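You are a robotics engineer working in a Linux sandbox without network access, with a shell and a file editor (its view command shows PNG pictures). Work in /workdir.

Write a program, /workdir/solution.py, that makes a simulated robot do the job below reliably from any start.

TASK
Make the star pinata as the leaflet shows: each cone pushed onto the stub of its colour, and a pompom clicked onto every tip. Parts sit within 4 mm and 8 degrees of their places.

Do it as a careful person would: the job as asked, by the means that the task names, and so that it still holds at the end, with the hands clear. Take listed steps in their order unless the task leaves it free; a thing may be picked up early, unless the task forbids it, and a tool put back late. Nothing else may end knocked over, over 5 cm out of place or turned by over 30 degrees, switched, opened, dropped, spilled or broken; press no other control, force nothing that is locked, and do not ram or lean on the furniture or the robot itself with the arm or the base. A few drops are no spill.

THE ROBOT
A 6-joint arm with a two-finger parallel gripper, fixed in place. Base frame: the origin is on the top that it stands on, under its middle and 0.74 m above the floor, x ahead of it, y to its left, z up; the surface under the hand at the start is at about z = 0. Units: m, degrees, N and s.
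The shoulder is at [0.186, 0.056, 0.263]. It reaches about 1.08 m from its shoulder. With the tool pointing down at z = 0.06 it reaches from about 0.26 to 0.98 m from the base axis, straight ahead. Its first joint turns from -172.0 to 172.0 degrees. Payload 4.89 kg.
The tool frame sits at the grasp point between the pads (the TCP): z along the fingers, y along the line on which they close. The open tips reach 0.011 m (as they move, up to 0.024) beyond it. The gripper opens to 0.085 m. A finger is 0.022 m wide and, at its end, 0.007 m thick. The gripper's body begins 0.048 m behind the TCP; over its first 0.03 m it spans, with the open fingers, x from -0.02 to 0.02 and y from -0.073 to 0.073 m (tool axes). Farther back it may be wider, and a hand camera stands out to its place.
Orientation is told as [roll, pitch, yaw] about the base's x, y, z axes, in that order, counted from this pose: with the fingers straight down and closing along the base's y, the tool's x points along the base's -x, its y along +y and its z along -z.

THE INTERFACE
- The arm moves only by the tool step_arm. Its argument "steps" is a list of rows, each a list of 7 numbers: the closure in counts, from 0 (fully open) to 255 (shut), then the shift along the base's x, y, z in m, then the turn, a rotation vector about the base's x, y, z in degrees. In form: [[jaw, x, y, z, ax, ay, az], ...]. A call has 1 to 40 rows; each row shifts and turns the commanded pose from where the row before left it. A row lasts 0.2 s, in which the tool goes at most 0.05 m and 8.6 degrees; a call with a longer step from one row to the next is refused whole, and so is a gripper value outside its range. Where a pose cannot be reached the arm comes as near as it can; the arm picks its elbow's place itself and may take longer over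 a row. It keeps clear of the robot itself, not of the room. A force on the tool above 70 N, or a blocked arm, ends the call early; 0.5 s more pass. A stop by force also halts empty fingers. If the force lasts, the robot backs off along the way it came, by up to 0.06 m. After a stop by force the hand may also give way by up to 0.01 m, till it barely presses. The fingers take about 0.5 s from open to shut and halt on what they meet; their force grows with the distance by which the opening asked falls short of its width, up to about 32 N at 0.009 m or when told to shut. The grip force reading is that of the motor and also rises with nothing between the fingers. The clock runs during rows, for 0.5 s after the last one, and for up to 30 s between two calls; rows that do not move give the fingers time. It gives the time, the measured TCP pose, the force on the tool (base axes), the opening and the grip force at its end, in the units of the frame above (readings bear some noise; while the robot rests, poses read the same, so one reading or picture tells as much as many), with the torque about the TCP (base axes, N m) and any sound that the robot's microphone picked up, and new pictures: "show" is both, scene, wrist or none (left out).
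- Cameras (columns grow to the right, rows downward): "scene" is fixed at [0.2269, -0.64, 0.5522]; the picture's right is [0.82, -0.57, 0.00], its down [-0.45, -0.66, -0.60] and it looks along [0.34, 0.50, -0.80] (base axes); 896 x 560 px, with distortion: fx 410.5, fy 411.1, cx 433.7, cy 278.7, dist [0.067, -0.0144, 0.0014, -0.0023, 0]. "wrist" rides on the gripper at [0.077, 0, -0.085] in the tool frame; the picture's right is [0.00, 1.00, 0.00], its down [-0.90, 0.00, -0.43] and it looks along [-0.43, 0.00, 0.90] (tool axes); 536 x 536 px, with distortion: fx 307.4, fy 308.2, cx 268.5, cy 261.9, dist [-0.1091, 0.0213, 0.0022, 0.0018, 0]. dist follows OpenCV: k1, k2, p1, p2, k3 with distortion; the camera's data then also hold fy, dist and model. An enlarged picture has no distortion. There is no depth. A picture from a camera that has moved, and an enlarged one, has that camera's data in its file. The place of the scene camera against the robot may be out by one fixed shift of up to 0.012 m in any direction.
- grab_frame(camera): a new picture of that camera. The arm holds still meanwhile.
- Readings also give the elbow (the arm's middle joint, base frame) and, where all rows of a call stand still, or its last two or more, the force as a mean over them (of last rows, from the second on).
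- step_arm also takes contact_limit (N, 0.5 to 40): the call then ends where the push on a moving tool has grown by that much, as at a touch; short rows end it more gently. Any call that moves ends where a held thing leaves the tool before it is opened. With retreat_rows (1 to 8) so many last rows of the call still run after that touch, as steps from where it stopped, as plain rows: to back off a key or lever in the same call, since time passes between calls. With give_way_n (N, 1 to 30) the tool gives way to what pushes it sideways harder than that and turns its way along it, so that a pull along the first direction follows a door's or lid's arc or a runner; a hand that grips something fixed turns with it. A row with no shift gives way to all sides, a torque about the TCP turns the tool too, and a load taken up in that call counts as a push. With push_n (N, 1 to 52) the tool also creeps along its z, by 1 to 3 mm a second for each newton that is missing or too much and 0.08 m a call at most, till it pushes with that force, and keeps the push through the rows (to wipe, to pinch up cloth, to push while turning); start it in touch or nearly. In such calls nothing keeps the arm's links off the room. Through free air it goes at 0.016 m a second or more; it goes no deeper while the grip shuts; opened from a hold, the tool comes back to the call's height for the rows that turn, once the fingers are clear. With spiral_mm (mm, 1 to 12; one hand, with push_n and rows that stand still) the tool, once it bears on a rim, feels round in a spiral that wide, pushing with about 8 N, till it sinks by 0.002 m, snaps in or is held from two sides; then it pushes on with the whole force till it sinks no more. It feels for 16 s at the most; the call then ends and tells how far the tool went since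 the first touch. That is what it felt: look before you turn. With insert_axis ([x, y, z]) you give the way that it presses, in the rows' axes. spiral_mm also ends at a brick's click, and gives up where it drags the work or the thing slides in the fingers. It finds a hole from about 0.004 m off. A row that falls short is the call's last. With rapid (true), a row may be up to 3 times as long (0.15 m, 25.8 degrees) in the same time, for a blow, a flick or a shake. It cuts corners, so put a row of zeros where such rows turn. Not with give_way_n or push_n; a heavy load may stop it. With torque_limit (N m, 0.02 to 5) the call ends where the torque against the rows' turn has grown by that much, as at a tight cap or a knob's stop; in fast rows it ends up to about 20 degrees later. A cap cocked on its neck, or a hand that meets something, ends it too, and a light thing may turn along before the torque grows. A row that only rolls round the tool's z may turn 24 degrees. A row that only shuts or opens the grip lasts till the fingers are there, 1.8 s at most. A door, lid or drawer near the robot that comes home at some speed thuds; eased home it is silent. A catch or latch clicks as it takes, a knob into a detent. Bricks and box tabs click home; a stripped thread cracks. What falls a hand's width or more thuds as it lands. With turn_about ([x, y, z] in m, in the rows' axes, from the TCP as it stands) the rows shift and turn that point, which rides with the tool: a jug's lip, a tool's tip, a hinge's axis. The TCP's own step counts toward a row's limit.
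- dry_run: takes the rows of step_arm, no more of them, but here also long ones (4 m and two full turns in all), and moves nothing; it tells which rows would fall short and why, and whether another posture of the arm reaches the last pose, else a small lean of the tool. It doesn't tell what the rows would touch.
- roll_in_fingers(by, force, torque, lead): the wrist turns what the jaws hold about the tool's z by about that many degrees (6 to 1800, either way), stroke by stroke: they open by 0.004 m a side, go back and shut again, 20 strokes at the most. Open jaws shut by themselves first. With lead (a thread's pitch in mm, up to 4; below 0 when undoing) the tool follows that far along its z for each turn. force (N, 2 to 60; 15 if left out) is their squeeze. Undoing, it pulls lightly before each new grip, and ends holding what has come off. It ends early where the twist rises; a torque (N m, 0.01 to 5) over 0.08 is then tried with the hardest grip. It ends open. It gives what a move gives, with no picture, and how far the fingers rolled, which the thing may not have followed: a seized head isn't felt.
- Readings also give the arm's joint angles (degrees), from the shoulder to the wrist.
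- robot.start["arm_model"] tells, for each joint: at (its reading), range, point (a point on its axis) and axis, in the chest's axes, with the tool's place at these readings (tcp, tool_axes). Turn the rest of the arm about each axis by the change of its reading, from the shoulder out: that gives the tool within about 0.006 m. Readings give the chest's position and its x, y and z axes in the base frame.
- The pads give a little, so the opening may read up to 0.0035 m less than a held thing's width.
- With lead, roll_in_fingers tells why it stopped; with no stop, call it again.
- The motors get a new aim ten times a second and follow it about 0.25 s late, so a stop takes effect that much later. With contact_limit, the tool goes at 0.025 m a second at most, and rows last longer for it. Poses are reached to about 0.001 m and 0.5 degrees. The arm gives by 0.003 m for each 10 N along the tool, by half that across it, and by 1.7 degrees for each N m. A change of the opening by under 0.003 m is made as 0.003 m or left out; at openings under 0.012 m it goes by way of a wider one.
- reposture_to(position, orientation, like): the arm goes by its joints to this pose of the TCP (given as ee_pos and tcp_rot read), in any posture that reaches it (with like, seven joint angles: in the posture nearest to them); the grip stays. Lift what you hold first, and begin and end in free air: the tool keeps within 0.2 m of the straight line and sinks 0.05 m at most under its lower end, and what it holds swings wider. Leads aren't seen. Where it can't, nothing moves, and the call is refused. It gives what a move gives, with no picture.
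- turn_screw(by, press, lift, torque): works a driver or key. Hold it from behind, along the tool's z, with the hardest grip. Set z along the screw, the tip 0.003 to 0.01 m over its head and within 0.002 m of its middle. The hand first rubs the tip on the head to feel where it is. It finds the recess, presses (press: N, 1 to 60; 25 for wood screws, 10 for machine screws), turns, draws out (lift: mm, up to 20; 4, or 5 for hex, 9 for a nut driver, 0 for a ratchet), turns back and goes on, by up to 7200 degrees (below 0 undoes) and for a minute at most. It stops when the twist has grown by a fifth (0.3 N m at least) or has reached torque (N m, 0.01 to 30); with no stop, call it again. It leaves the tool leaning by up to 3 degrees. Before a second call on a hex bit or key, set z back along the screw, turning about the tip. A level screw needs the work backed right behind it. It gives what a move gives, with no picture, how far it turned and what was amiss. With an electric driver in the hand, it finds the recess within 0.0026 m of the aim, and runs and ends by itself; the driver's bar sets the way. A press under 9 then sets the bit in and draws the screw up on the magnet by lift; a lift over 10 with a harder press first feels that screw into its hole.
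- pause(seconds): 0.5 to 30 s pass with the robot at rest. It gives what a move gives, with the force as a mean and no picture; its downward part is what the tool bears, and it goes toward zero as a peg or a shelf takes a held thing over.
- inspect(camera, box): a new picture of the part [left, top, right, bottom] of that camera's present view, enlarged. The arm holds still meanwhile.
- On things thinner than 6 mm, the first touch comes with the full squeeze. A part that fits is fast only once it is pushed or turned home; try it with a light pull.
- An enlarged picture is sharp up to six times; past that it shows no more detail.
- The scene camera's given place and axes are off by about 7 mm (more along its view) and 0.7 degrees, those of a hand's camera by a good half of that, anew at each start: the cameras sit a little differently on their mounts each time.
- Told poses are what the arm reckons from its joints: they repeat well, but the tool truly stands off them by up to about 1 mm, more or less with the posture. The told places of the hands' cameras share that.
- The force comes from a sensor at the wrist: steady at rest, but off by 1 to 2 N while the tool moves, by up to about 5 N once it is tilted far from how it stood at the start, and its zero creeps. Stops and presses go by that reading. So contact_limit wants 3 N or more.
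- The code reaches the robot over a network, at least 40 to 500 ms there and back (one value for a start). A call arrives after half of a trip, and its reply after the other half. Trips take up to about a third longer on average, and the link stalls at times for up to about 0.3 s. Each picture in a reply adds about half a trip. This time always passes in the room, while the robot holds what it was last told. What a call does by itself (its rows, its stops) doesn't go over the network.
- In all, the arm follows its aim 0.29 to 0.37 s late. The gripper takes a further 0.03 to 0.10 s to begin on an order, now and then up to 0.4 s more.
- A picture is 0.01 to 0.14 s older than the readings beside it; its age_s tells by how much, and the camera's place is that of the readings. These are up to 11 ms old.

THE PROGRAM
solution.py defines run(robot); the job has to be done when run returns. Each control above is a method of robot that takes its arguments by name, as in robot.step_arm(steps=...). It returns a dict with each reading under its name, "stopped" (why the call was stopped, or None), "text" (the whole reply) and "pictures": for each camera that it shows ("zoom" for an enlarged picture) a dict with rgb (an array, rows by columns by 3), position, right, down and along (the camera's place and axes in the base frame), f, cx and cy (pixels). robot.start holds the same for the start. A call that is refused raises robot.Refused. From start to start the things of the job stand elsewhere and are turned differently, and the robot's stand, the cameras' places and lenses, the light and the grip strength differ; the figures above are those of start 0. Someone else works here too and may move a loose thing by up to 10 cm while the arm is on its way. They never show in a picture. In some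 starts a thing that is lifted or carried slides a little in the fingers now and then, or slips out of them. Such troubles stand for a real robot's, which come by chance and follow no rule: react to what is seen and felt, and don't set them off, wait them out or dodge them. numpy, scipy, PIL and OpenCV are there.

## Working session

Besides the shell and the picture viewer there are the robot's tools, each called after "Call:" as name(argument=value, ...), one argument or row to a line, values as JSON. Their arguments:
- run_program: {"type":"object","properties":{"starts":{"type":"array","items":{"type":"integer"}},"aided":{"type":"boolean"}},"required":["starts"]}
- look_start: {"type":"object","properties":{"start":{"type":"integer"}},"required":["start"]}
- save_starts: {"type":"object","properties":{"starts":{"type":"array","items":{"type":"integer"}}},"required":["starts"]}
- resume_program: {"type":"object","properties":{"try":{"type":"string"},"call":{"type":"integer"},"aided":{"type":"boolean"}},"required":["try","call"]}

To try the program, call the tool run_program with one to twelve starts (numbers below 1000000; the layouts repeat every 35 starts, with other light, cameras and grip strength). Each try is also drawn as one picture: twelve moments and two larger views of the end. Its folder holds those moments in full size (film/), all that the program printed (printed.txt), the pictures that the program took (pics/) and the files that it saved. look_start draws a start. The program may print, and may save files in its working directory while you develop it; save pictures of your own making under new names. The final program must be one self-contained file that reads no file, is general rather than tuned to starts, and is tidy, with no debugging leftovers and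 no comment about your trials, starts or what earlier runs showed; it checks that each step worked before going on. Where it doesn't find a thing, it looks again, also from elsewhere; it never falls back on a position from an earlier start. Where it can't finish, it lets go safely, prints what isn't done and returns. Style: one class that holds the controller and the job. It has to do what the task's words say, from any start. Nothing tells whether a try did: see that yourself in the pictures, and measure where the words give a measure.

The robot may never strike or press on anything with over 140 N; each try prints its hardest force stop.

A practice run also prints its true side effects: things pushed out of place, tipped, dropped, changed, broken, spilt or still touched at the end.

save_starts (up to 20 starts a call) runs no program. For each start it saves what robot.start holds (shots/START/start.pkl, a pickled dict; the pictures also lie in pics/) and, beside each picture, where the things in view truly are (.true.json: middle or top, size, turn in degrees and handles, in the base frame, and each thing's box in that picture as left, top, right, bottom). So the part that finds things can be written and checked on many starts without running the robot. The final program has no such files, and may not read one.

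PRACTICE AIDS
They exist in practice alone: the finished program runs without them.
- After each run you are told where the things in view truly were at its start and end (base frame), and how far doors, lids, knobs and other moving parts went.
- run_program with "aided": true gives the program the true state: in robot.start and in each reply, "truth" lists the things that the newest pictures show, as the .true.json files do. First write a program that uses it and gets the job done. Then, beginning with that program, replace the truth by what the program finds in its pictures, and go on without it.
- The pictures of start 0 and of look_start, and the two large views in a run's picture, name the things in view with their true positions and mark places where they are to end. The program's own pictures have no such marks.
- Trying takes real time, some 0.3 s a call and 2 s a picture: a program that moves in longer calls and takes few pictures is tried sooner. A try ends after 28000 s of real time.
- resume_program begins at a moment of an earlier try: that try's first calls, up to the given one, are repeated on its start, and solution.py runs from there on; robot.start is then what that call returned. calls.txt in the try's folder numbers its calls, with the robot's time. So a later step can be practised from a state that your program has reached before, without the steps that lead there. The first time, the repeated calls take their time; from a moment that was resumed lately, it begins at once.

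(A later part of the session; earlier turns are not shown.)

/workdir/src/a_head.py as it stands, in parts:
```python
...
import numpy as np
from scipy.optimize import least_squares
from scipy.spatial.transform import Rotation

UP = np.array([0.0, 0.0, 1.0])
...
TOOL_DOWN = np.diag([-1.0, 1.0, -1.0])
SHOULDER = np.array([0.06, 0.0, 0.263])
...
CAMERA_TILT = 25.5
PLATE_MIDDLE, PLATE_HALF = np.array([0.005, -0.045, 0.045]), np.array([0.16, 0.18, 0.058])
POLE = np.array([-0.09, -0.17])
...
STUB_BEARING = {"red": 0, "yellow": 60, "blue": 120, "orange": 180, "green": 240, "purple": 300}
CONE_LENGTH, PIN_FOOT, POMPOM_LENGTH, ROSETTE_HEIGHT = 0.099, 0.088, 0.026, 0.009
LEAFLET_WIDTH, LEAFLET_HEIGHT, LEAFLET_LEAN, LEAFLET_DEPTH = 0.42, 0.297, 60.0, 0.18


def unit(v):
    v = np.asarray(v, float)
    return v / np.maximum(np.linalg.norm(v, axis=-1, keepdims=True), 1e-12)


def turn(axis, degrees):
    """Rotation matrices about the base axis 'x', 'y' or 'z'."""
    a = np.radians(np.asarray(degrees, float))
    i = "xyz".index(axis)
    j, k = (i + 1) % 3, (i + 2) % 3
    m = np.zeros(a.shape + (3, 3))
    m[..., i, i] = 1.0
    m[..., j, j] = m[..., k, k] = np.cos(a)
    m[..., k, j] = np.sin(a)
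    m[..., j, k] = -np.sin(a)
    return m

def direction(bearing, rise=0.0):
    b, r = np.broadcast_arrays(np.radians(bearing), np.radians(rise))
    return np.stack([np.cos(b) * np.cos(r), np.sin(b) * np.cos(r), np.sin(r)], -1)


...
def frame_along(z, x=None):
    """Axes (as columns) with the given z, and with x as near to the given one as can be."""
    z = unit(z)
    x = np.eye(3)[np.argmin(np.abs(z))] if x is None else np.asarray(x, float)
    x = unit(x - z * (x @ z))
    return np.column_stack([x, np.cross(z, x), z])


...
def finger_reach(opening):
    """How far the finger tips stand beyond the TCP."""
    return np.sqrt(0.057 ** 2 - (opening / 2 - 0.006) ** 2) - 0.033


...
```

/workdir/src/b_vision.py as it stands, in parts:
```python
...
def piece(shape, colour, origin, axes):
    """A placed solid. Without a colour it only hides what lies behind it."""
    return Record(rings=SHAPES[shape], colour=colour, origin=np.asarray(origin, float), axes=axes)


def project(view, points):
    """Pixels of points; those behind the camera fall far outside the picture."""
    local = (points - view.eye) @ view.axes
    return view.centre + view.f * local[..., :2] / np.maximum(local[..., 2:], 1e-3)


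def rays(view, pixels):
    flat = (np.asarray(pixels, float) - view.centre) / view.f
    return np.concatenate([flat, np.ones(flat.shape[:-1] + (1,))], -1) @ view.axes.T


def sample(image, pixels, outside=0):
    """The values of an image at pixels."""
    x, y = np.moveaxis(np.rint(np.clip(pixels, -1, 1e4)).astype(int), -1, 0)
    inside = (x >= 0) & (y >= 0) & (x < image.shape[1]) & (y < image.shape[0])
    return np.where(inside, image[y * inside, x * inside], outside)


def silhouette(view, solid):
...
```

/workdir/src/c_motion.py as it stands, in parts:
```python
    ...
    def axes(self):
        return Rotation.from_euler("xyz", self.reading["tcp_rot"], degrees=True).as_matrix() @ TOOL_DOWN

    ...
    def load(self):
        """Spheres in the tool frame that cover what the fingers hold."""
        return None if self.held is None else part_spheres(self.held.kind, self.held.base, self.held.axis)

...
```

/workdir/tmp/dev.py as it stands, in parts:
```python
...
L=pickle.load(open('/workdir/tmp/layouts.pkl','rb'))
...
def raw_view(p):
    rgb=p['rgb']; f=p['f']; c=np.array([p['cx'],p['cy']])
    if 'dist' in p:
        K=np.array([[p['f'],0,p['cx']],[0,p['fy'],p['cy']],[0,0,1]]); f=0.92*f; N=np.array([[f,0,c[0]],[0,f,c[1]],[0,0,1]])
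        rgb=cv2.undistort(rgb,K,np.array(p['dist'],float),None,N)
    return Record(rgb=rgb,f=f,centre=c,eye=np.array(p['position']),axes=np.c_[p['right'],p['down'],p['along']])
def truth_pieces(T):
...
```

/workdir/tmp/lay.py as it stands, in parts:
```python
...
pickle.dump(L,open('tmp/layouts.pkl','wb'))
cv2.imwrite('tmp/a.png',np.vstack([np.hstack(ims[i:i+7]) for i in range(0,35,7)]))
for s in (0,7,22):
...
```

```bash
cd /workdir; cat >> src/b_vision.py <<'E'


def colour_masks(rgb, gains, level):
    """Which pixels may show each colour. level is the brightness of the table."""
    smooth = cv2.GaussianBlur(rgb.astype(np.float32), (0, 0), 0.7)
    balanced = np.where(smooth.max(-1, keepdims=True) > 250, smooth, smooth * gains.astype(np.float32))
    hue, saturation, value = cv2.split(cv2.cvtColor(balanced, cv2.COLOR_RGB2HSV))
    hue = (hue + 110) % 360 - 110
    masks = {}
    for colour, ranges in COLOURS.items():
        masks[colour] = np.zeros(hue.shape, bool)
        for (h0, h1), (s0, s1), (v0, v1) in ranges:
            masks[colour] |= ((hue >= h0) & (hue <= h1) & (saturation >= s0) & (saturation <= s1)
                              & (value >= v0 * level) & (value <= v1 * level))
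    masks["yellow"] |= (smooth[..., :2].min(-1) > 232) & (saturation > 0.2) & (hue > 48)
    masks["white"] &= ~masks["yellow"]
    return masks, np.sqrt(smooth), saturation


def hidden_by_hand(view, opening, margin):
    """Which pixels the fingers or the palm may cover."""
    size = view.rgb.shape[0]
    grid = (np.mgrid[0:size:4, 0:size:4].T + 1.5).astype(float)
    eye, d = view.tool[1].T @ (view.eye - view.tool[0]), rays(view, grid) @ view.tool[1]
    tip, fall = finger_reach(opening) + margin, np.maximum(-d[..., 0], 1e-6)
    enter, leave = (eye[0] - 0.011 - margin) / fall, (eye[0] + 0.011 + margin) / fall
    last = np.minimum(leave, (tip - eye[2]) / np.maximum(d[..., 2], 1e-6))
    pads = (enter < last) & (np.abs(eye[1] + last * d[..., 1]) > opening / 2 - margin)
    palm = eye[2] + d[..., 2] * (eye[0] - 0.021) / fall < -0.04 + margin
    return cv2.resize((pads | palm).astype(np.uint8), (size, size), interpolation=cv2.INTER_NEAREST) > 0


def grow(mask, pixels):
    size = 2 * int(max(1, round(pixels))) + 1
    return cv2.dilate(mask.astype(np.uint8), np.ones((size, size), np.uint8)) > 0


def distance_to(view, solid):
    return np.linalg.norm(solid.origin + solid.axes @ solid.rings.mean((0, 1)) - view.eye)


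def match_outlines(view, pieces, reach):
    """Seeks the outline of each coloured piece in the picture, at most reach (m) from where it should be.

    Yields the piece's index, points on it, their outward normals in the picture, how many pixels farther out
    the picture shows them (NaN if it does not) and the size of a pixel."""
    masks = [silhouette(view, solid) for solid in pieces]
    covered = view.blind.copy()
    for index in np.argsort([distance_to(view, solid) for solid in pieces]):
        solid, mask = pieces[index], masks[index]
        if solid.colour and mask.any():
            pixel = distance_to(view, solid) / view.f
            border = np.vstack(cv2.findContours(mask, cv2.RETR_LIST, cv2.CHAIN_APPROX_NONE)[0])[:, 0]
            border = border[::max(1, len(border) // 200)]
            soft = cv2.GaussianBlur(mask.astype(np.float32), (0, 0), 2.0)
            normals = -unit(np.stack([sample(soft, border + step) - sample(soft, border - step)
                                      for step in np.eye(2)], -1))
            alike = sum((other for k, other in enumerate(masks) if k != index and pieces[k].colour == solid.colour),
                        covered.astype(np.uint8))
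            depth = max(2.0, 0.0015 / pixel)
            seen = np.all([sample(alike, border + t * normals, 1) == 0 for t in (-depth, 0, depth)], 0)
            border, normals = border[seen], normals[seen]
            if len(border) > 3:
                span = max(reach / pixel, 1.5)
                step = max(0.5, span / 24)
                window, edge = int(max(2.0, 0.003 / pixel, span / 2) / step), int(max(1.0, 1.25 / step))
                t = np.arange(-int(span / step) - window, int(span / step) + window + 1) * step
                line = (border[:, None] + t[:, None] * normals[:, None]).astype(np.float32)
                total = np.cumsum(sample(view.masks[solid.colour], line), 1)
                tone = cv2.remap(view.tone, line, None, cv2.INTER_LINEAR, borderMode=cv2.BORDER_REPLICATE)
                k = np.arange(window, len(t) - window)
                gate = (2 * total[:, k] - total[:, k - window] - total[:, k + window]) / window
                contrast = np.linalg.norm(tone[:, k + edge] - tone[:, k - edge], axis=-1)
                best = np.argmax(gate * contrast * (1 - 0.3 * np.abs(t[k]) / span), 1)
                found = (gate[np.arange(len(best)), best] > 0.3) & (best > 0) & (best < len(k) - 1)
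                local = solid.rings.reshape(-1, 3)
                nearest = cKDTree(project(view, solid.origin + local @ solid.axes.T)).query(border)[1]
                yield index, local[nearest], normals, np.where(found, t[k][best], np.nan), pixel
        covered |= mask > 0


def fit_outlines(scenes, start, spread, reaches):
    """Moves a model until its outlines lie on those in the pictures.

    scenes(x) lists (view, pieces) for the parameters x, which may stray from start by about spread.
    Returns the parameters and the share of the outlines that agree with the pictures."""
    start, spread = np.array(start, float), np.array(spread, float)
    x, share = start.copy(), 0.0
    for reach in reaches:
        matches = [(k, *match) for k, (view, pieces) in enumerate(scenes(x))
                   for match in match_outlines(view, pieces, reach)]
        if sum(len(match[2]) for match in matches) < 12:
            return x, 0.0

        def outward(state):
            placed, parts = scenes(state), []
            for k, index, local, normals, _, pixel in matches:
                view, solid = placed[k][0], placed[k][1][index]
                parts.append((project(view, solid.origin + local @ solid.axes.T) * normals).sum(1) * pixel)
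            return np.concatenate(parts)

        gaps = np.concatenate([match[4] * match[5] for match in matches])
        pixels = np.concatenate([np.full(len(match[4]), match[5]) for match in matches])
        found, gaps = ~np.isnan(gaps), np.nan_to_num(gaps)
        now = outward(x)
        slope = np.column_stack([(outward(x + 0.01 * s) - now) / 0.01 for s in np.diag(spread)])
        noise, step = np.maximum(np.maximum(pixels, 0.0003), reach / 4), np.zeros(len(x))
        for _ in range(8):
            weight = found / (noise ** 2 + (gaps - slope @ step) ** 2) / 8
            step = np.linalg.solve((slope.T * weight) @ slope + np.eye(len(x)),
                                   (slope.T * weight) @ gaps - (x - start) / spread)
        x = x + step * spread
        share = np.mean(found & (np.abs(gaps - slope @ step) < np.maximum(0.0009, 1.3 * pixels)))
    return x, float(share)


def likeness(view, solid, hidden):
    """How well a piece explains the picture: its colour within the outline less that just outside it,
    the share of the table just outside it, and the share of the piece that is in sight."""
    mask = silhouette(view, solid)
    band = int(max(3, 0.005 * view.f / distance_to(view, solid)))
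    x, y, w, h = cv2.boundingRect(mask)
    if min(x, y) < 1 or max(x + w, y + h) >= len(mask) or not w:
        return 0.0, 0.0, 0.0
    window = np.s_[max(0, y - band):y + h + band, max(0, x - band):x + w + band]
    body, shown = mask[window] > 0, ~hidden[window]
    inside, around = body & shown, grow(body, band) & ~body & shown
    if not inside.any() or not around.any():
        return 0.0, 0.0, 0.0
    colour = view.masks[solid.colour][window]
    return (colour[inside].sum() / (inside.sum() + colour[around].sum()), view.masks["table"][window][around].mean(),
            inside.sum() / body.sum())


def part_piece(part, colour=True):
    return piece(part.kind, colour and part.colour, part.base, frame_along(part.axis, (0.48, 0.6, 0.64)))


def resting(kind, colour, spot, posture, bearing=0.0):
    """A part on the table with its middle above a spot. posture is 'upright', 'lying' or 'upturned'."""
    length, radius, dip = RESTING[kind]
    axis = {"upright": UP, "upturned": -UP, "lying": direction(bearing, -dip)}[posture]
    height = {"upright": 0.0, "upturned": length, "lying": radius * np.cos(np.radians(dip))}[posture]
    base = np.array([spot[0], spot[1], height]) - 0.35 * length * axis * (1, 1, 0)
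    return Record(kind=kind, colour=colour, base=base, axis=axis, spot=np.array(spot[:2]), posture=posture,
                  bearing=bearing)


def refit(views, part, others, reaches):
    """A part on the table, moved to where the pictures show it, and how well it agrees with them."""
    def moved(x):
        return resting(part.kind, part.colour, x[:2], part.posture, x[2])

    x, share = fit_outlines(lambda x: [(view, [part_piece(moved(x))] + others) for view in views],
                            [*part.spot, part.bearing], [0.02, 0.02, 30.0], reaches)
    return moved(x), share


def explain_blob(view, kind, colour, middle, hidden, postures):
    """The pose on the table in which a part best explains a blob round a pixel, and its likeness."""
    tried = []
    for posture in postures:
        for bearing in np.arange(0, 360, 20) if posture == "lying" else [0.0]:
            aim, part = middle, None
            for _ in range(2):
                ray = rays(view, aim)
                part = resting(kind, colour, view.eye - ray * (view.eye[2] - 0.015) / min(ray[2], -0.1), posture, bearing)
                moments = cv2.moments(silhouette(view, part_piece(part)), True)
                if moments["m00"]:
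                    aim = aim + middle - np.array([moments["m10"], moments["m01"]]) / moments["m00"]
            tried.append((likeness(view, part_piece(part), hidden)[0], part))
    return max(tried, key=lambda entry: entry[0])


def find_parts(view, kinds, others):
    """The parts of the given (kind, colour) that stand or lie on the table in a picture."""
    hidden = view.blind.copy()
    for solid in others:
        hidden |= grow(silhouette(view, solid), 2)
    found = []
    for kind, colour in kinds:
        mask = (view.masks[colour] & ~hidden).astype(np.uint8)
        mask = cv2.morphologyEx(mask, cv2.MORPH_CLOSE, np.ones((3, 3), np.uint8))
        count, labels, stats, middles = cv2.connectedComponentsWithStats(mask)
        for label in range(1, count):
            ray = rays(view, middles[label])
            depth = view.eye[2] / max(-ray[2], 1e-3)
            area = stats[label, cv2.CC_STAT_AREA] * (depth / view.f) ** 2 / np.linalg.norm(ray)
            spot = view.eye + depth * ray
            if not 0.3 < area / BLOB_AREA[kind] < 2.6 or depth > 1.0 or np.linalg.norm(spot - SHOULDER) > 1.25:
                continue
            if kind == "cone" and colour in ("red", "pink"):
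                if (np.median(view.saturation[labels == label]) > 0.79) != (colour == "red"):
                    continue
            best = None
            for posture in ("upright", "lying") if kind == "cone" else ("upright",):
                score, part = explain_blob(view, kind, colour, middles[label], hidden, [posture])
                if score > 0.3 and (best is None or best.score < 0.75):
                    part, share = refit([view], part, others, (0.01, 0.005, 0.003))
                    score, table, shown = likeness(view, part_piece(part), hidden)
                    part.score = (score + share) / 2 - 0.05 * (posture != "upright")
                    if table > 0.3 and shown > 0.55 and part.score > (best.score if best else 0.6):
                        best = part
                if best and best.score >= 0.75:
                    break
            found += [best] if best else []
    return found
E
python - <<'E'
s=open('/workdir/src/a_head.py').read()
s=s.replace("from scipy.optimize import least_squares\n","from scipy.spatial import cKDTree\n")
s=s.replace('''PLATE_MIDDLE, PLATE_HALF = np.array([0.005, -0.045, 0.045]), np.array([0.16, 0.18, 0.058])''','''PLATE_MIDDLE, PLATE_HALF = np.array([0.005, -0.045, 0.088]), np.array([0.155, 0.175, 0.013])''')
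s=s.replace('''0.42, 0.297, 60.0, 0.18
''','''0.42, 0.297, 60.0, 0.18
RESTING = {"cone": (CONE_LENGTH, 0.0205, 12.7), "pompom": (POMPOM_LENGTH, 0.012, 0.0),
           "rosette": (ROSETTE_HEIGHT, 0.027, 0.0)}  # length, radius, dip of the axis when lying
BLOB_AREA = {"cone": 0.0018, "pompom": 0.0005, "rosette": 0.0015}

# Ranges of hue, saturation and brightness (as a share of the table's), once the table has TABLE_TINT.
TABLE_TINT = np.array([1.22, 1.0, 0.72])
COLOURS = {
    "red": [((-10, 12), (0.6, 1), (0.1, 9))],
    "pink": [((-42, -8), (0.33, 0.8), (0.55, 9)), ((-8, 11), (0.5, 0.8), (0.5, 9))],
    "purple": [((-110, -45), (0.25, 1), (0.08, 9)), ((-45, 8), (0.28, 0.75), (0.08, 0.55))],
    "blue": [((192, 245), (0.22, 1), (0.08, 9))],
    "green": [((68, 150), (0.38, 1), (0.12, 9))],
    "yellow": [((31, 46), (0.66, 1), (0.2, 9)), ((46, 66), (0.45, 1), (0.2, 9))],
    "orange": [((14, 31), (0.68, 1), (0.2, 9))],
    "white": [((-110, 250), (0, 0.27), (0.42, 9))],
    "table": [((27, 42), (0.28, 0.62), (0.35, 2.2))],
}
''')
open('/workdir/src/a_head.py','w').write(s)
E
cat >> tmp/dev.py <<'E'
def tool_of(r): return np.array(r['ee_pos']),Rotation.from_euler('xyz',r['tcp_rot'],degrees=True).as_matrix()@TOOL_DOWN
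def balance(st):
    d=pickle.load(open(f'/workdir/shots/{st%35}/start.pkl','rb')); v=raw_view(d['pictures']['wrist'])
    g=np.mgrid[-.15:.151:.01,-.15:.151:.01,0:1].reshape(3,-1).T+np.array(d['ee_pos'])*[1,1,0]; u=project(v,g)
    c=np.stack([sample(v.rgb[...,k],u) for k in range(3)],-1)+1.; f=np.log(c/c[:,1:2]); m=(f[:,0]>0.05)&(f[:,0]<.4)&(f[:,2]<-.2)&(f[:,2]>-.6)&(c.max(1)>50)
    w=np.median(c[m],0); return TABLE_TINT*w[1]/w,w[1]*TABLE_TINT[0]
def full_view(p,r,bal,margin=None):
    v=raw_view(p); v.tool=tool_of(r); gains,level=bal
    v.masks,v.tone,v.saturation=colour_masks(v.rgb,gains,level)
    v.blind=hidden_by_hand(v,r['gripper_width'],margin or (0.006 if 'dist' in p else 0.0015))|(v.rgb.max(-1)==0)*('dist' in p); return v
def draw(v,pieces,k=1):
    im=cv2.resize(v.rgb[:,:,::-1],None,fx=k,fy=k,interpolation=cv2.INTER_CUBIC); w=Record(**vars(v)); w.rgb=im; w.f=v.f*k; w.centre=(v.centre+.5)*k-.5
    for s in pieces: cv2.drawContours(im,cv2.findContours(silhouette(w,s),cv2.RETR_LIST,cv2.CHAIN_APPROX_NONE)[0],-1,(255,255,0),1)
    return im
E
cat > tmp/t.py <<'E'
exec(open('tmp/dev.py').read()); exec(open('src/a_head.py').read()); exec(open('src/b_vision.py').read())
K=[('cone',c) for c in(*STUB_BEARING,'pink')]+[('rosette','yellow'),('pompom','white')]
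for st in(22,17,30,8,15):
  bal=balance(st); seen={}
  for fn in sorted(glob.glob(f'runs/016_start{st}/[so]*.pkl')):
    p,r,_=pickle.load(open(fn,'rb')); t0=time.time(); v=full_view(p,r,bal); B=[s for s in truth_pieces(L[st][:1])]
    for s in B: s.colour=None
    F=find_parts(v,K,B); out=[]
    for f in F:
        T=[(np.linalg.norm(f.spot-t['centre'][:2]),i) for i,t in enumerate(L[st]) if f.kind in t['name'] and (f.kind!='cone' or f.colour in t['name'])]; e,i=min(T)
        if e>0.015 or f.posture!='upright': out.append(f'FALSE {f.kind} {f.colour} {f.posture} {f.spot.round(2)} {f.score:.2f} e{e:.3f}')
        else: seen.setdefault(i,[]).append(int(f.score*100))
    miss=[t['name'] for i,t in enumerate(L[st]) if i and not sample(grow(v.blind,15),project(v,np.array(t['centre'])),1) and 25<project(v,np.array(t['centre'])).min() and project(v,np.array(t['centre'])).max()<511 and not any(np.linalg.norm(f.spot-t['centre'][:2])<.015 for f in F)]
    if out or miss: print(st,fn[-11:-4],'%.1fs'%(time.time()-t0),out,miss)
  print(st,[(L[st][i]['name'][:3],seen.get(i)) for i in range(1,16)])
E
python tmp/t.py
```

```text
22 22/over 0.3s [] ['white pompom']
22 survey0 0.4s ['FALSE cone pink lying [0.27 0.85] 0.84 e0.032'] ['blue cone', 'pink cone', 'white pompom']
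22 survey1 0.3s [] ['white pompom']
22 survey2 0.2s [] ['white pompom']
22 survey3 0.2s [] ['blue cone', 'white pompom']
22 survey4 0.2s [] ['white pompom']
22 survey5 0.2s [] ['blue cone', 'white pompom']
22 [('red', [62]), ('yel', [92]), ('blu', [66, 61, 61, 61]), ('ora', [82]), ('gre', [84, 86, 85, 88, 84, 80, 82]), ('pur', [79, 71, 75, 83, 81, 80, 78]), ('pin', [63, 66, 66, 63, 65, 64]), ('gol', [77]), ('whi', [76]), ('whi', [91]), ('whi', [60, 91, 62, 69, 69, 75, 63]), ('whi', [60, 60, 62, 65]), ('whi', [70, 71, 78, 81, 85, 82]), ('whi', [92, 88, 92, 92, 92, 92]), ('whi', [92, 92, 79, 84, 89, 92])]
17 survey2 0.3s [] ['blue cone']
17 survey5 0.3s ['FALSE cone red lying [0.67 0.06] 0.71 e0.020'] []
17 [('red', [65, 67, 62, 69, 70]), ('yel', [85, 76]), ('blu', None), ('ora', [74, 71, 78, 71]), ('gre', [84]), ('pur', [68, 66]), ('pin', [67, 74, 66, 78]), ('gol', [92, 95]), ('whi', [93, 81, 86, 95, 89]), ('whi', [87, 89, 92, 90, 77]), ('whi', [91, 97, 94]), ('whi', [96, 94, 73]), ('whi', [95, 94, 86, 73]), ('whi', [97, 87, 74]), ('whi', [93, 92, 94, 94, 93, 76])]
30 survey0 0.3s [] ['blue cone']
30 survey2 0.4s [] ['blue cone', 'white pompom']
30 survey3 0.3s ['FALSE pompom white upright [ 0.09 -0.24] 0.66 e0.131'] ['white pompom', 'white pompom']
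30 [('red', [63, 60, 64, 68]), ('yel', [86, 84]), ('blu', None), ('ora', [81, 72, 77, 86]), ('gre', [84, 80, 78, 71]), ('pur', [79, 73, 76]), ('pin', [86, 69, 73, 64]), ('gol', [77, 92, 81, 92]), ('whi', [90, 86, 61, 68, 66]), ('whi', [73, 93]), ('whi', [78, 76, 73, 72]), ('whi', [94]), ('whi', [77, 89, 66, 83]), ('whi', [76, 71, 62, 86]), ('whi', [70, 79])]
8 survey1 0.3s [] ['white pompom']
8 survey2 0.3s [] ['gold rosette']
8 survey3 0.3s [] ['blue cone', 'white pompom']
8 survey5 0.1s ['FALSE cone orange upright [ 0.39 -0.19] 0.79 e0.016'] ['orange cone', 'white pompom']
8 [('red', [76, 74]), ('yel', [90, 71, 83, 88]), ('blu', [89, 65]), ('ora', [88, 75, 81]), ('gre', [87, 84, 83]), ('pur', [86, 85, 87, 85, 81]), ('pin', [82, 87, 71]), ('gol', [76, 83, 84, 95]), ('whi', [65, 73]), ('whi', [68, 65, 94]), ('whi', [65, 77, 93]), ('whi', [95, 85, 78, 67, 82]), ('whi', [79, 94, 90]), ('whi', [82, 95, 66, 83]), ('whi', [93])]
15 survey0 0.4s [] ['red cone']
15 survey2 0.3s [] ['purple cone']
15 survey4 0.3s ['FALSE cone orange lying [ 0.54 -0.82] 0.78 e0.021'] []
15 survey5 0.4s [] ['blue cone']
15 [('red', [67]), ('yel', [88, 81]), ('blu', None), ('ora', [75, 70]), ('gre', [82, 88, 78, 93]), ('pur', [76]), ('pin', [80, 86, 63, 75]), ('gol', [95, 96]), ('whi', [93, 92]), ('whi', [93, 90, 87, 83, 68]), ('whi', [94, 89, 93, 88, 79]), ('whi', [87, 93, 89]), ('whi', [92, 89]), ('whi', [92, 95]), ('whi', [95, 93, 95])]
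```

```bash
cd /workdir; cat > tmp/t.py <<'E'
exec(open('tmp/dev.py').read()); exec(open('src/a_head.py').read()); exec(open('src/b_vision.py').read())
ims=[]
for st,n,i in((22,'survey0',3),(17,'survey2',3),(30,'survey2',3),(15,'survey5',3),(22,'survey0',7),(17,'survey5',1),(15,'survey0',1),(15,'survey2',6),(22,'survey2',12),(22,'survey2',13),(30,'survey3',9),(8,'survey2',8)):
    p,r,_=pickle.load(open(f'runs/016_start{st}/{n}.pkl','rb')); v=full_view(p,r,balance(st)); t=L[st][i]; c=t['name'].split()[0].replace('gold','yellow')
    u=project(v,np.array(t['centre'])).astype(int).clip(30,505); w=np.s_[u[1]-30:u[1]+30,u[0]-30:u[0]+30]
    a=cv2.resize(v.rgb[w][...,::-1],(240,240),interpolation=cv2.INTER_CUBIC); m=cv2.resize(v.masks[c][w].astype('u1'),(240,240),interpolation=0)
    b=a.copy(); cv2.drawContours(b,cv2.findContours(m,cv2.RETR_LIST,1)[0],-1,(0,255,0)); ims.append(np.vstack([a,b]))
cv2.imwrite('tmp/a.png',np.vstack([np.hstack(ims[:6]),np.hstack(ims[6:])]))
E
python tmp/t.py
```

```text
(no output)
```

View /workdir/tmp/a.png

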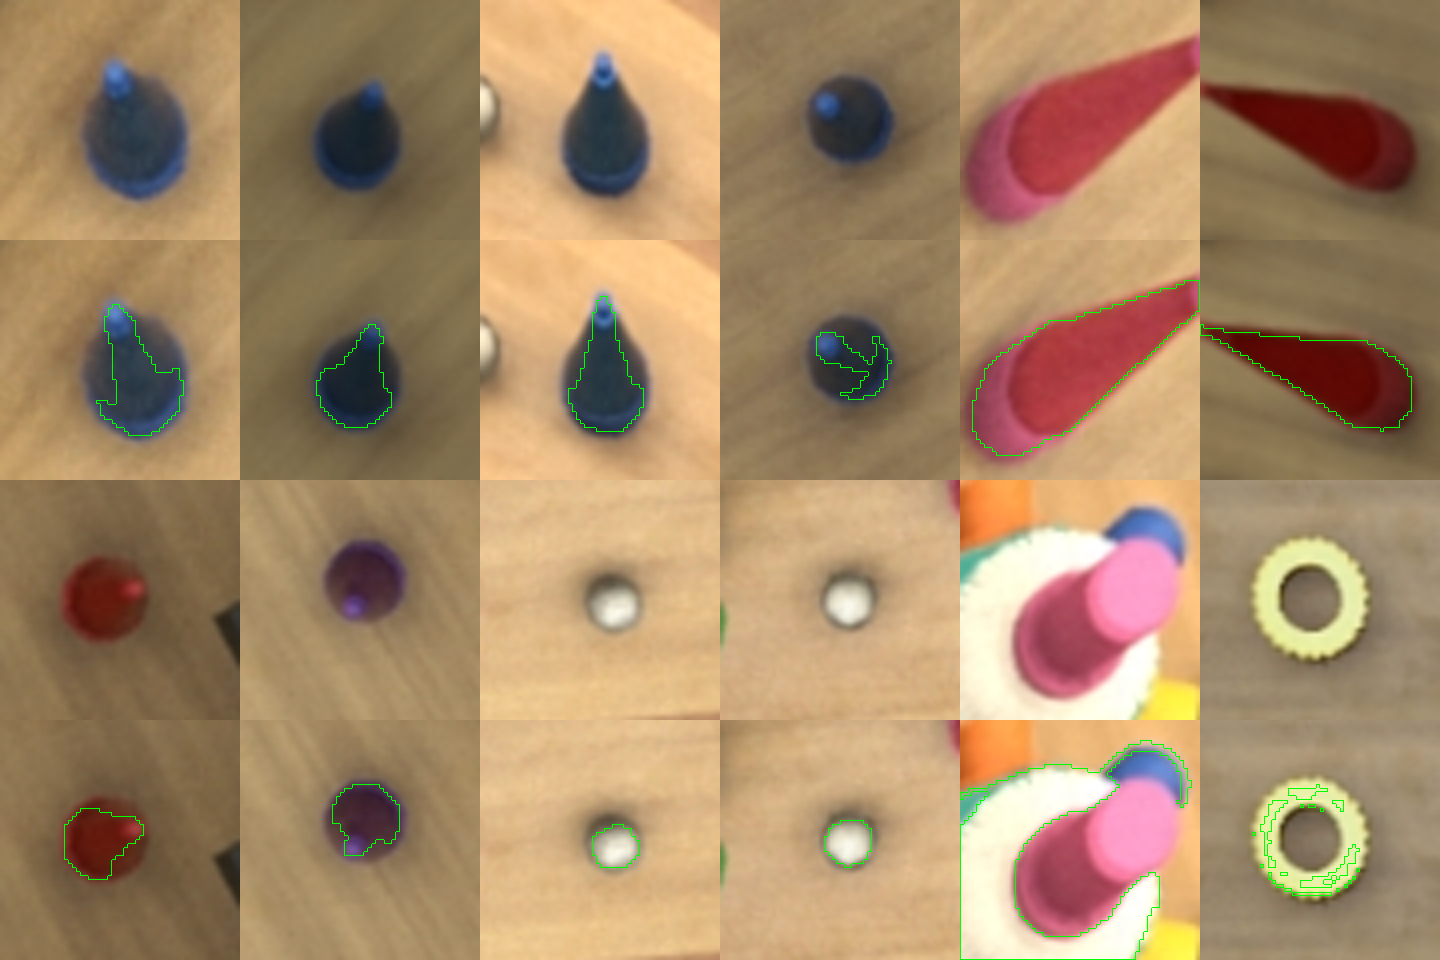

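```bash
cd /workdir; cat > tmp/t.py <<'E'
exec(open('tmp/dev.py').read()); exec(open('src/a_head.py').read()); exec(open('src/b_vision.py').read())
S={}
for st in(22,17,30,8,15):
  gains,level=balance(st); wood=TABLE_TINT/gains*level/TABLE_TINT[0]
  for fn in sorted(glob.glob(f'runs/016_start{st}/[soc]*.pkl')):
    p,r,_=pickle.load(open(fn,'rb')); v=full_view(p,r,(gains,level)); P=truth_pieces(L[st]); lab=np.full((536,536),-1)
    P.sort(key=lambda s:-distance_to(v,s))
    for i,s in enumerate(P): lab[silhouette(v,s)>0]=i
    im=cv2.GaussianBlur(v.rgb.astype('f4'),(0,0),.7)/wood.astype('f4'); zoom='cal' in fn
    lab[v.blind]=-1
    for i,s in enumerate(P):
        k=21 if zoom else 7 if 'over' in fn or s.colour not in('gold','white') else 5
        m=cv2.erode((lab==i).astype('u1'),np.ones((k,k),'u1'))>0
        if s.colour and m.any() and not(zoom and 'stub' not in s.colour): S.setdefault(s.colour,{}).setdefault(st,[]).append(im[m])
        if s.colour=='white' and (lab==i).any():
            ring=(cv2.dilate((lab==i).astype('u1'),np.ones((k*3,k*3),'u1'))>0)&~(cv2.dilate((lab>=0).astype('u1'),np.ones((k,k),'u1'))>0)&~v.blind; S.setdefault('wood',{}).setdefault(st,[]).append(im[ring])
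    if not zoom: S.setdefault('finger',{}).setdefault(st,[]).append(im[420:470,60:100].reshape(-1,3))
    if fn.endswith(('17/survey4.pkl','30/survey4.pkl','8/survey4.pkl')): S.setdefault('floor',{}).setdefault(st,[]).append(im[60:200,260:460].reshape(-1,3))
for c in sorted(S):
    print('%-12s'%c,end='')
    for st in(22,17,30,8):
        if st not in S[c]: continue
        x=np.vstack(S[c][st]); h=cv2.cvtColor(x[None],cv2.COLOR_RGB2HSV)[0]; h[:,0]=(h[:,0]+130)%360-130; q=np.percentile(h,[4,50,96],axis=0)
        print('|h%4d%4d%4d s%3d%3d%3d v%4d%4d'%(*q[:,0],*(100*q[:,1]),100*q[0,2],100*q[2,2]),end='')
    print()
E
python tmp/t.py
```

```text
blue        |h 214 217 224 s 45 73 78 v  44  80|h 217 220 224 s 54 67 77 v  48  93|h 215 218 224 s 35 68 75 v  44  73|h 215 219 226 s 22 76 85 v  33  87
blue stub   |h 222 222 223 s 73 75 77 v 112 147|h 222 223 224 s 78 80 82 v  80 155|h 222 224 225 s 50 77 79 v  78 139|h 218 223 224 s 66 79 82 v  51 144
finger      |h 185 209 222 s 11 18 22 v  16  24|h 211 215 219 s 23 31 35 v  28  39|h 212 219 224 s 17 26 30 v  22  34|h 192 217 225 s 10 28 35 v  15  31
floor       |h -98 -49 -14 s  4  6 11 v  67  86|h -93 -46  -7 s  4  6 11 v  67 102|h-117 -94 -51 s  5  8 11 v  87 113
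foot        |h  11  12  14 s 39 43 46 v  63  74|h   7  10  16 s 38 43 56 v  56  93|h   8  11  14 s 38 43 47 v  51  70|h   6  15 194 s 20 50 65 v  34  70
gold        |h 107 129 166 s 15 16 20 v 125 133|h  59  61  66 s 41 51 55 v 127 172|h  46  74 200 s 13 43 64 v  55 154|h  54  68 140 s  9 26 50 v  76 174
green       |h 102 109 136 s 42 63 69 v  41  59|h 104 109 142 s 54 70 75 v  42  63|h  97 111 141 s 33 64 71 v  39  63|h 104 112 140 s 21 68 75 v  38  68
green stub  |h 140 145 148 s 55 58 61 v  55 100|h 138 148 151 s 59 61 63 v  51 104|h 138 147 151 s 47 58 61 v  47  88|h 142 147 154 s 28 61 65 v  52 102
orange      |h  23  25  28 s 61 77 96 v  67  88|h  24  26  27 s 70 97 99 v  76  92|h  23  26  27 s 69 95 99 v  63  84|h  22  25  27 s 41 93 99 v  58  82
orange stub |h  25  27  29 s 45 55 66 v  93 110|h  23  25  27 s 55 61 77 v  69 124|h  22  24  27 s 40 59 68 v  65 108|h  22  24  27 s 39 61 72 v  59 118
pink        |h -53 -17 -12 s 33 56 59 v  62  86|h -63 -23 -16 s 46 58 60 v  75  95|h -53 -18 -13 s 41 57 60 v  61  80|h -55 -21 -14 s 35 59 61 v  55  89
pink stub   |h -89 -70 -51 s 41 44 47 v  68 140|h -80 -76 -54 s 47 49 50 v  69 155|h -81 -74 -48 s 38 47 49 v  54 134|h -78 -72 -43 s 33 48 50 v  49 147
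purple      |h-103 -81 -70 s 28 59 63 v  36  63|h-109 -84 -78 s 31 60 65 v  49 103|h-105 -80 -71 s 30 57 61 v  40  64|h-106 -86 -73 s 15 62 71 v  30  68
purple stub |h-111-110-107 s 60 62 65 v  65 128|h-113-112-109 s 63 65 66 v  79 151|h-113-111 196 s 60 63 70 v  52 118|h-113-111-106 s 38 65 67 v  73 140
red         |h  -6   4   7 s 63 87 91 v  57  72|h  -7   3   6 s 66 91 95 v  60  74|h  -5   5   8 s 55 85 92 v  56  68|h  -9   2   7 s 29 88 94 v  48  76
red stub    |h -14 -10  -5 s 56 61 67 v  55  99|h -15 -13 -10 s 58 61 66 v  74 106|h -15 -11  -3 s 49 62 70 v  46  88|h -16 -11   0 s 33 64 70 v  46 102
white       |h 210 214 216 s 15 28 33 v  64 165|h 211 216 217 s 17 32 34 v  54 197|h 193 215 218 s  5 28 34 v  43 165|h 178 215 218 s  6 29 33 v  39 171
wood        |h-118  54 222 s  0  3 10 v  71 106|h-115  36 217 s  0  3  9 v  69 106|h-125  32 225 s  1  4 12 v  48 101|h-115  41 224 s  0  5 14 v  61 107
yellow      |h  46  47  52 s 73 97 99 v  79  87|h  44  46  51 s 70 93 99 v  76 101|h  44  46  52 s 59 90 99 v  61  89|h  43  46  55 s 55 97 99 v  60  84
yellow stub |h  59  62  69 s 52 59 68 v  80 119|h  58  62  63 s 58 64 71 v  78 129|h  54  60  71 s 44 64 76 v  67 110|h  53  61  63 s 45 64 80 v  55 122
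```

```bash
cd /workdir; python - <<'E'
import re
s=open('src/a_head.py').read()
i=s.index("# Ranges of hue"); j=s.index("def unit")
s=s[:i]+'''# Ranges of hue, saturation and brightness once a picture is divided by the table's colour. The foil cones
# mirror the table, which in these terms pales them but keeps their hue.
TABLE_TINT = np.array([1.22, 1.0, 0.72])
COLOURS = {
    "purple": [((-122, -68), (0.24, 1), (0.1, 9))],
    "pink": [((-90, -62), (0.26, 0.54), (0.4, 9)), ((-62, -10), (0.26, 0.8), (0.35, 9))],
    "red": [((-18, 12), (0.3, 1), (0.15, 9))],
    "orange": [((17, 35), (0.34, 1), (0.2, 9))],
    "yellow": [((37, 85), (0.32, 1), (0.2, 9)), ((42, 180), (0.12, 0.45), (1.15, 9))],
    "green": [((90, 163), (0.3, 1), (0.12, 1.3))],
    "blue": [((206, 234), (0.42, 1), (0.12, 9))],
    "white": [((192, 232), (0.14, 0.45), (0.45, 9))],
    "table": [((-125, 235), (0, 0.17), (0.35, 1.6))],
}


'''+s[j:]
open('src/a_head.py','w').write(s)
s=open('src/b_vision.py').read()
i=s.index("def colour_masks"); j=s.index("def hidden_by_hand")
s=s[:i]+'''def table_colour(rgb, blind, former):
    """The colour of the table in a picture, or the former one if the picture shows little of it."""
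    pixels = rgb[::4, ::4][~blind[::4, ::4]].astype(float)
    ratio = pixels / former
    alike = (ratio.min(1) > 0.82 * ratio.max(1)) & (pixels[:, 1] > 35)
    return np.median(pixels[alike], 0) if alike.mean() > 0.2 else former


def colour_masks(smooth, table):
    """Which pixels may show each colour, and their hues."""
    hue, saturation, value = cv2.split(cv2.cvtColor(smooth / table.astype(np.float32), cv2.COLOR_RGB2HSV))
    hue = (hue + 125) % 360 - 125
    masks = {colour: np.any([(hue >= h0) & (hue <= h1) & (saturation >= s0) & (saturation <= s1)
                             & (value >= v0) & (value <= v1) for (h0, h1), (s0, s1), (v0, v1) in ranges], 0)
             for colour, ranges in COLOURS.items()}
    return masks, hue


'''+s[j:]
s=s.replace('''            if kind == "cone" and colour in ("red", "pink"):
                if (np.median(view.saturation[labels == label]) > 0.79) != (colour == "red"):
                    continue
''','''            low, high = MIDDLE_HUE.get(colour, (-125, 235))
            if not low < np.median(view.hue[labels == label]) < high:
                continue
''')
s=s.replace('''    return mask


def table''','''    return mask


def table''')
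open('src/b_vision.py','w').write(s)
s=open('src/a_head.py').read()
s=s.replace('''(0.35, 1.6))],
}
''','''(0.35, 1.6))],
}
MIDDLE_HUE = {"purple": (-125, -74), "pink": (-70, -12), "red": (-8, 9)}
''')
open('src/a_head.py','w').write(s)
s=open('tmp/dev.py').read()
i=s.index("def balance"); j=s.index("def draw")
s=s[:i]+'''def balance(st): return TABLE_TINT*130
def full_view(p,r,bal=None,margin=None):
    v=raw_view(p); v.tool=tool_of(r)
    v.blind=hidden_by_hand(v,r['gripper_width'],margin or (0.006 if 'dist' in p else 0.0015))|(v.rgb.max(-1)==0)*('dist' in p)
    sm=cv2.GaussianBlur(v.rgb.astype('f4'),(0,0),.7); v.table=table_colour(v.rgb,v.blind,TABLE_TINT*130 if bal is None else bal); v.masks,v.hue=colour_masks(sm,v.table); v.tone=np.sqrt(sm); return v
'''+s[j:]
open('tmp/dev.py','w').write(s)
E
cat > tmp/t_find.py <<'E'
exec(open('tmp/dev.py').read()); exec(open('src/a_head.py').read()); exec(open('src/b_vision.py').read())
K=[('cone',c) for c in(*STUB_BEARING,'pink')]+[('rosette','yellow'),('pompom','white')]
for st in(22,17,30,8,15):
  bal=balance(st); seen={}
  for fn in sorted(glob.glob(f'runs/016_start{st}/[so]*.pkl')):
    p,r,_=pickle.load(open(fn,'rb')); t0=time.time(); v=full_view(p,r,bal); B=[s for s in truth_pieces(L[st][:1])]
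    for s in B: s.colour=None
    F=find_parts(v,K,B); out=[]
    for f in F:
        T=[(np.linalg.norm(f.spot-t['centre'][:2]),i) for i,t in enumerate(L[st]) if f.kind in t['name'] and (f.kind!='cone' or f.colour in t['name'])]; e,i=min(T)
        if e>0.015 or f.posture!='upright': out.append(f'FALSE {f.kind} {f.colour} {f.posture} {f.spot.round(2)} {f.score:.2f} e{e:.3f}')
        else: seen.setdefault(i,[]).append(int(f.score*100))
    hid=v.blind|grow(sum(silhouette(v,s) for s in B)>0,3)
    miss=[t['name'] for i,t in enumerate(L[st]) if i and not sample(grow(hid,8),project(v,np.array(t['centre'])),1) and 35<project(v,np.array(t['centre'])).min() and project(v,np.array(t['centre'])).max()<501 and not any(np.linalg.norm(f.spot-t['centre'][:2])<.015 for f in F)]
    if out or miss: print(st,fn[-11:-4],'%.1fs'%(time.time()-t0),out,miss)
  print(st,' '.join(L[st][i]['name'][:3]+':%d/%d'%(min(seen.get(i,[0])),len(seen.get(i,[]))) for i in range(1,16)))
E
python tmp/t_find.py
```

```text
22 survey0 0.4s ['FALSE cone pink lying [0.26 0.85] 0.84 e0.030'] []
22 red:92/1 yel:96/1 blu:73/7 ora:94/1 gre:82/7 pur:80/7 pin:80/6 gol:85/1 whi:94/1 whi:67/7 whi:84/7 whi:74/6 whi:64/6 whi:80/6 whi:70/6
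17 17/over 0.2s [] ['white pompom']
17 survey5 0.4s ['FALSE cone red lying [0.67 0.06] 0.82 e0.020'] []
17 red:71/5 yel:84/2 blu:74/1 ora:82/4 gre:71/1 pur:77/2 pin:82/4 gol:62/2 whi:81/5 whi:66/5 whi:88/3 whi:77/3 whi:82/4 whi:83/3 whi:72/5
30 survey0 0.5s [] ['white pompom']
30 survey1 0.3s [] ['gold rosette']
30 red:83/4 yel:90/2 blu:72/2 ora:79/4 gre:69/4 pur:82/3 pin:85/4 gol:74/3 whi:60/5 whi:62/3 whi:76/5 whi:71/1 whi:65/4 whi:73/4 whi:67/1
8 red:83/2 yel:86/4 blu:64/3 ora:86/4 gre:78/3 pur:85/5 pin:81/3 gol:80/5 whi:60/3 whi:75/3 whi:63/4 whi:63/6 whi:75/3 whi:62/5 whi:93/1
15 survey4 0.6s ['FALSE cone orange lying [ 0.53 -0.82] 0.82 e0.021'] []
15 red:81/2 yel:93/2 blu:70/2 ora:83/2 gre:83/4 pur:87/2 pin:86/4 gol:70/2 whi:76/2 whi:73/5 whi:63/5 whi:70/3 whi:94/2 whi:75/2 whi:64/3
```

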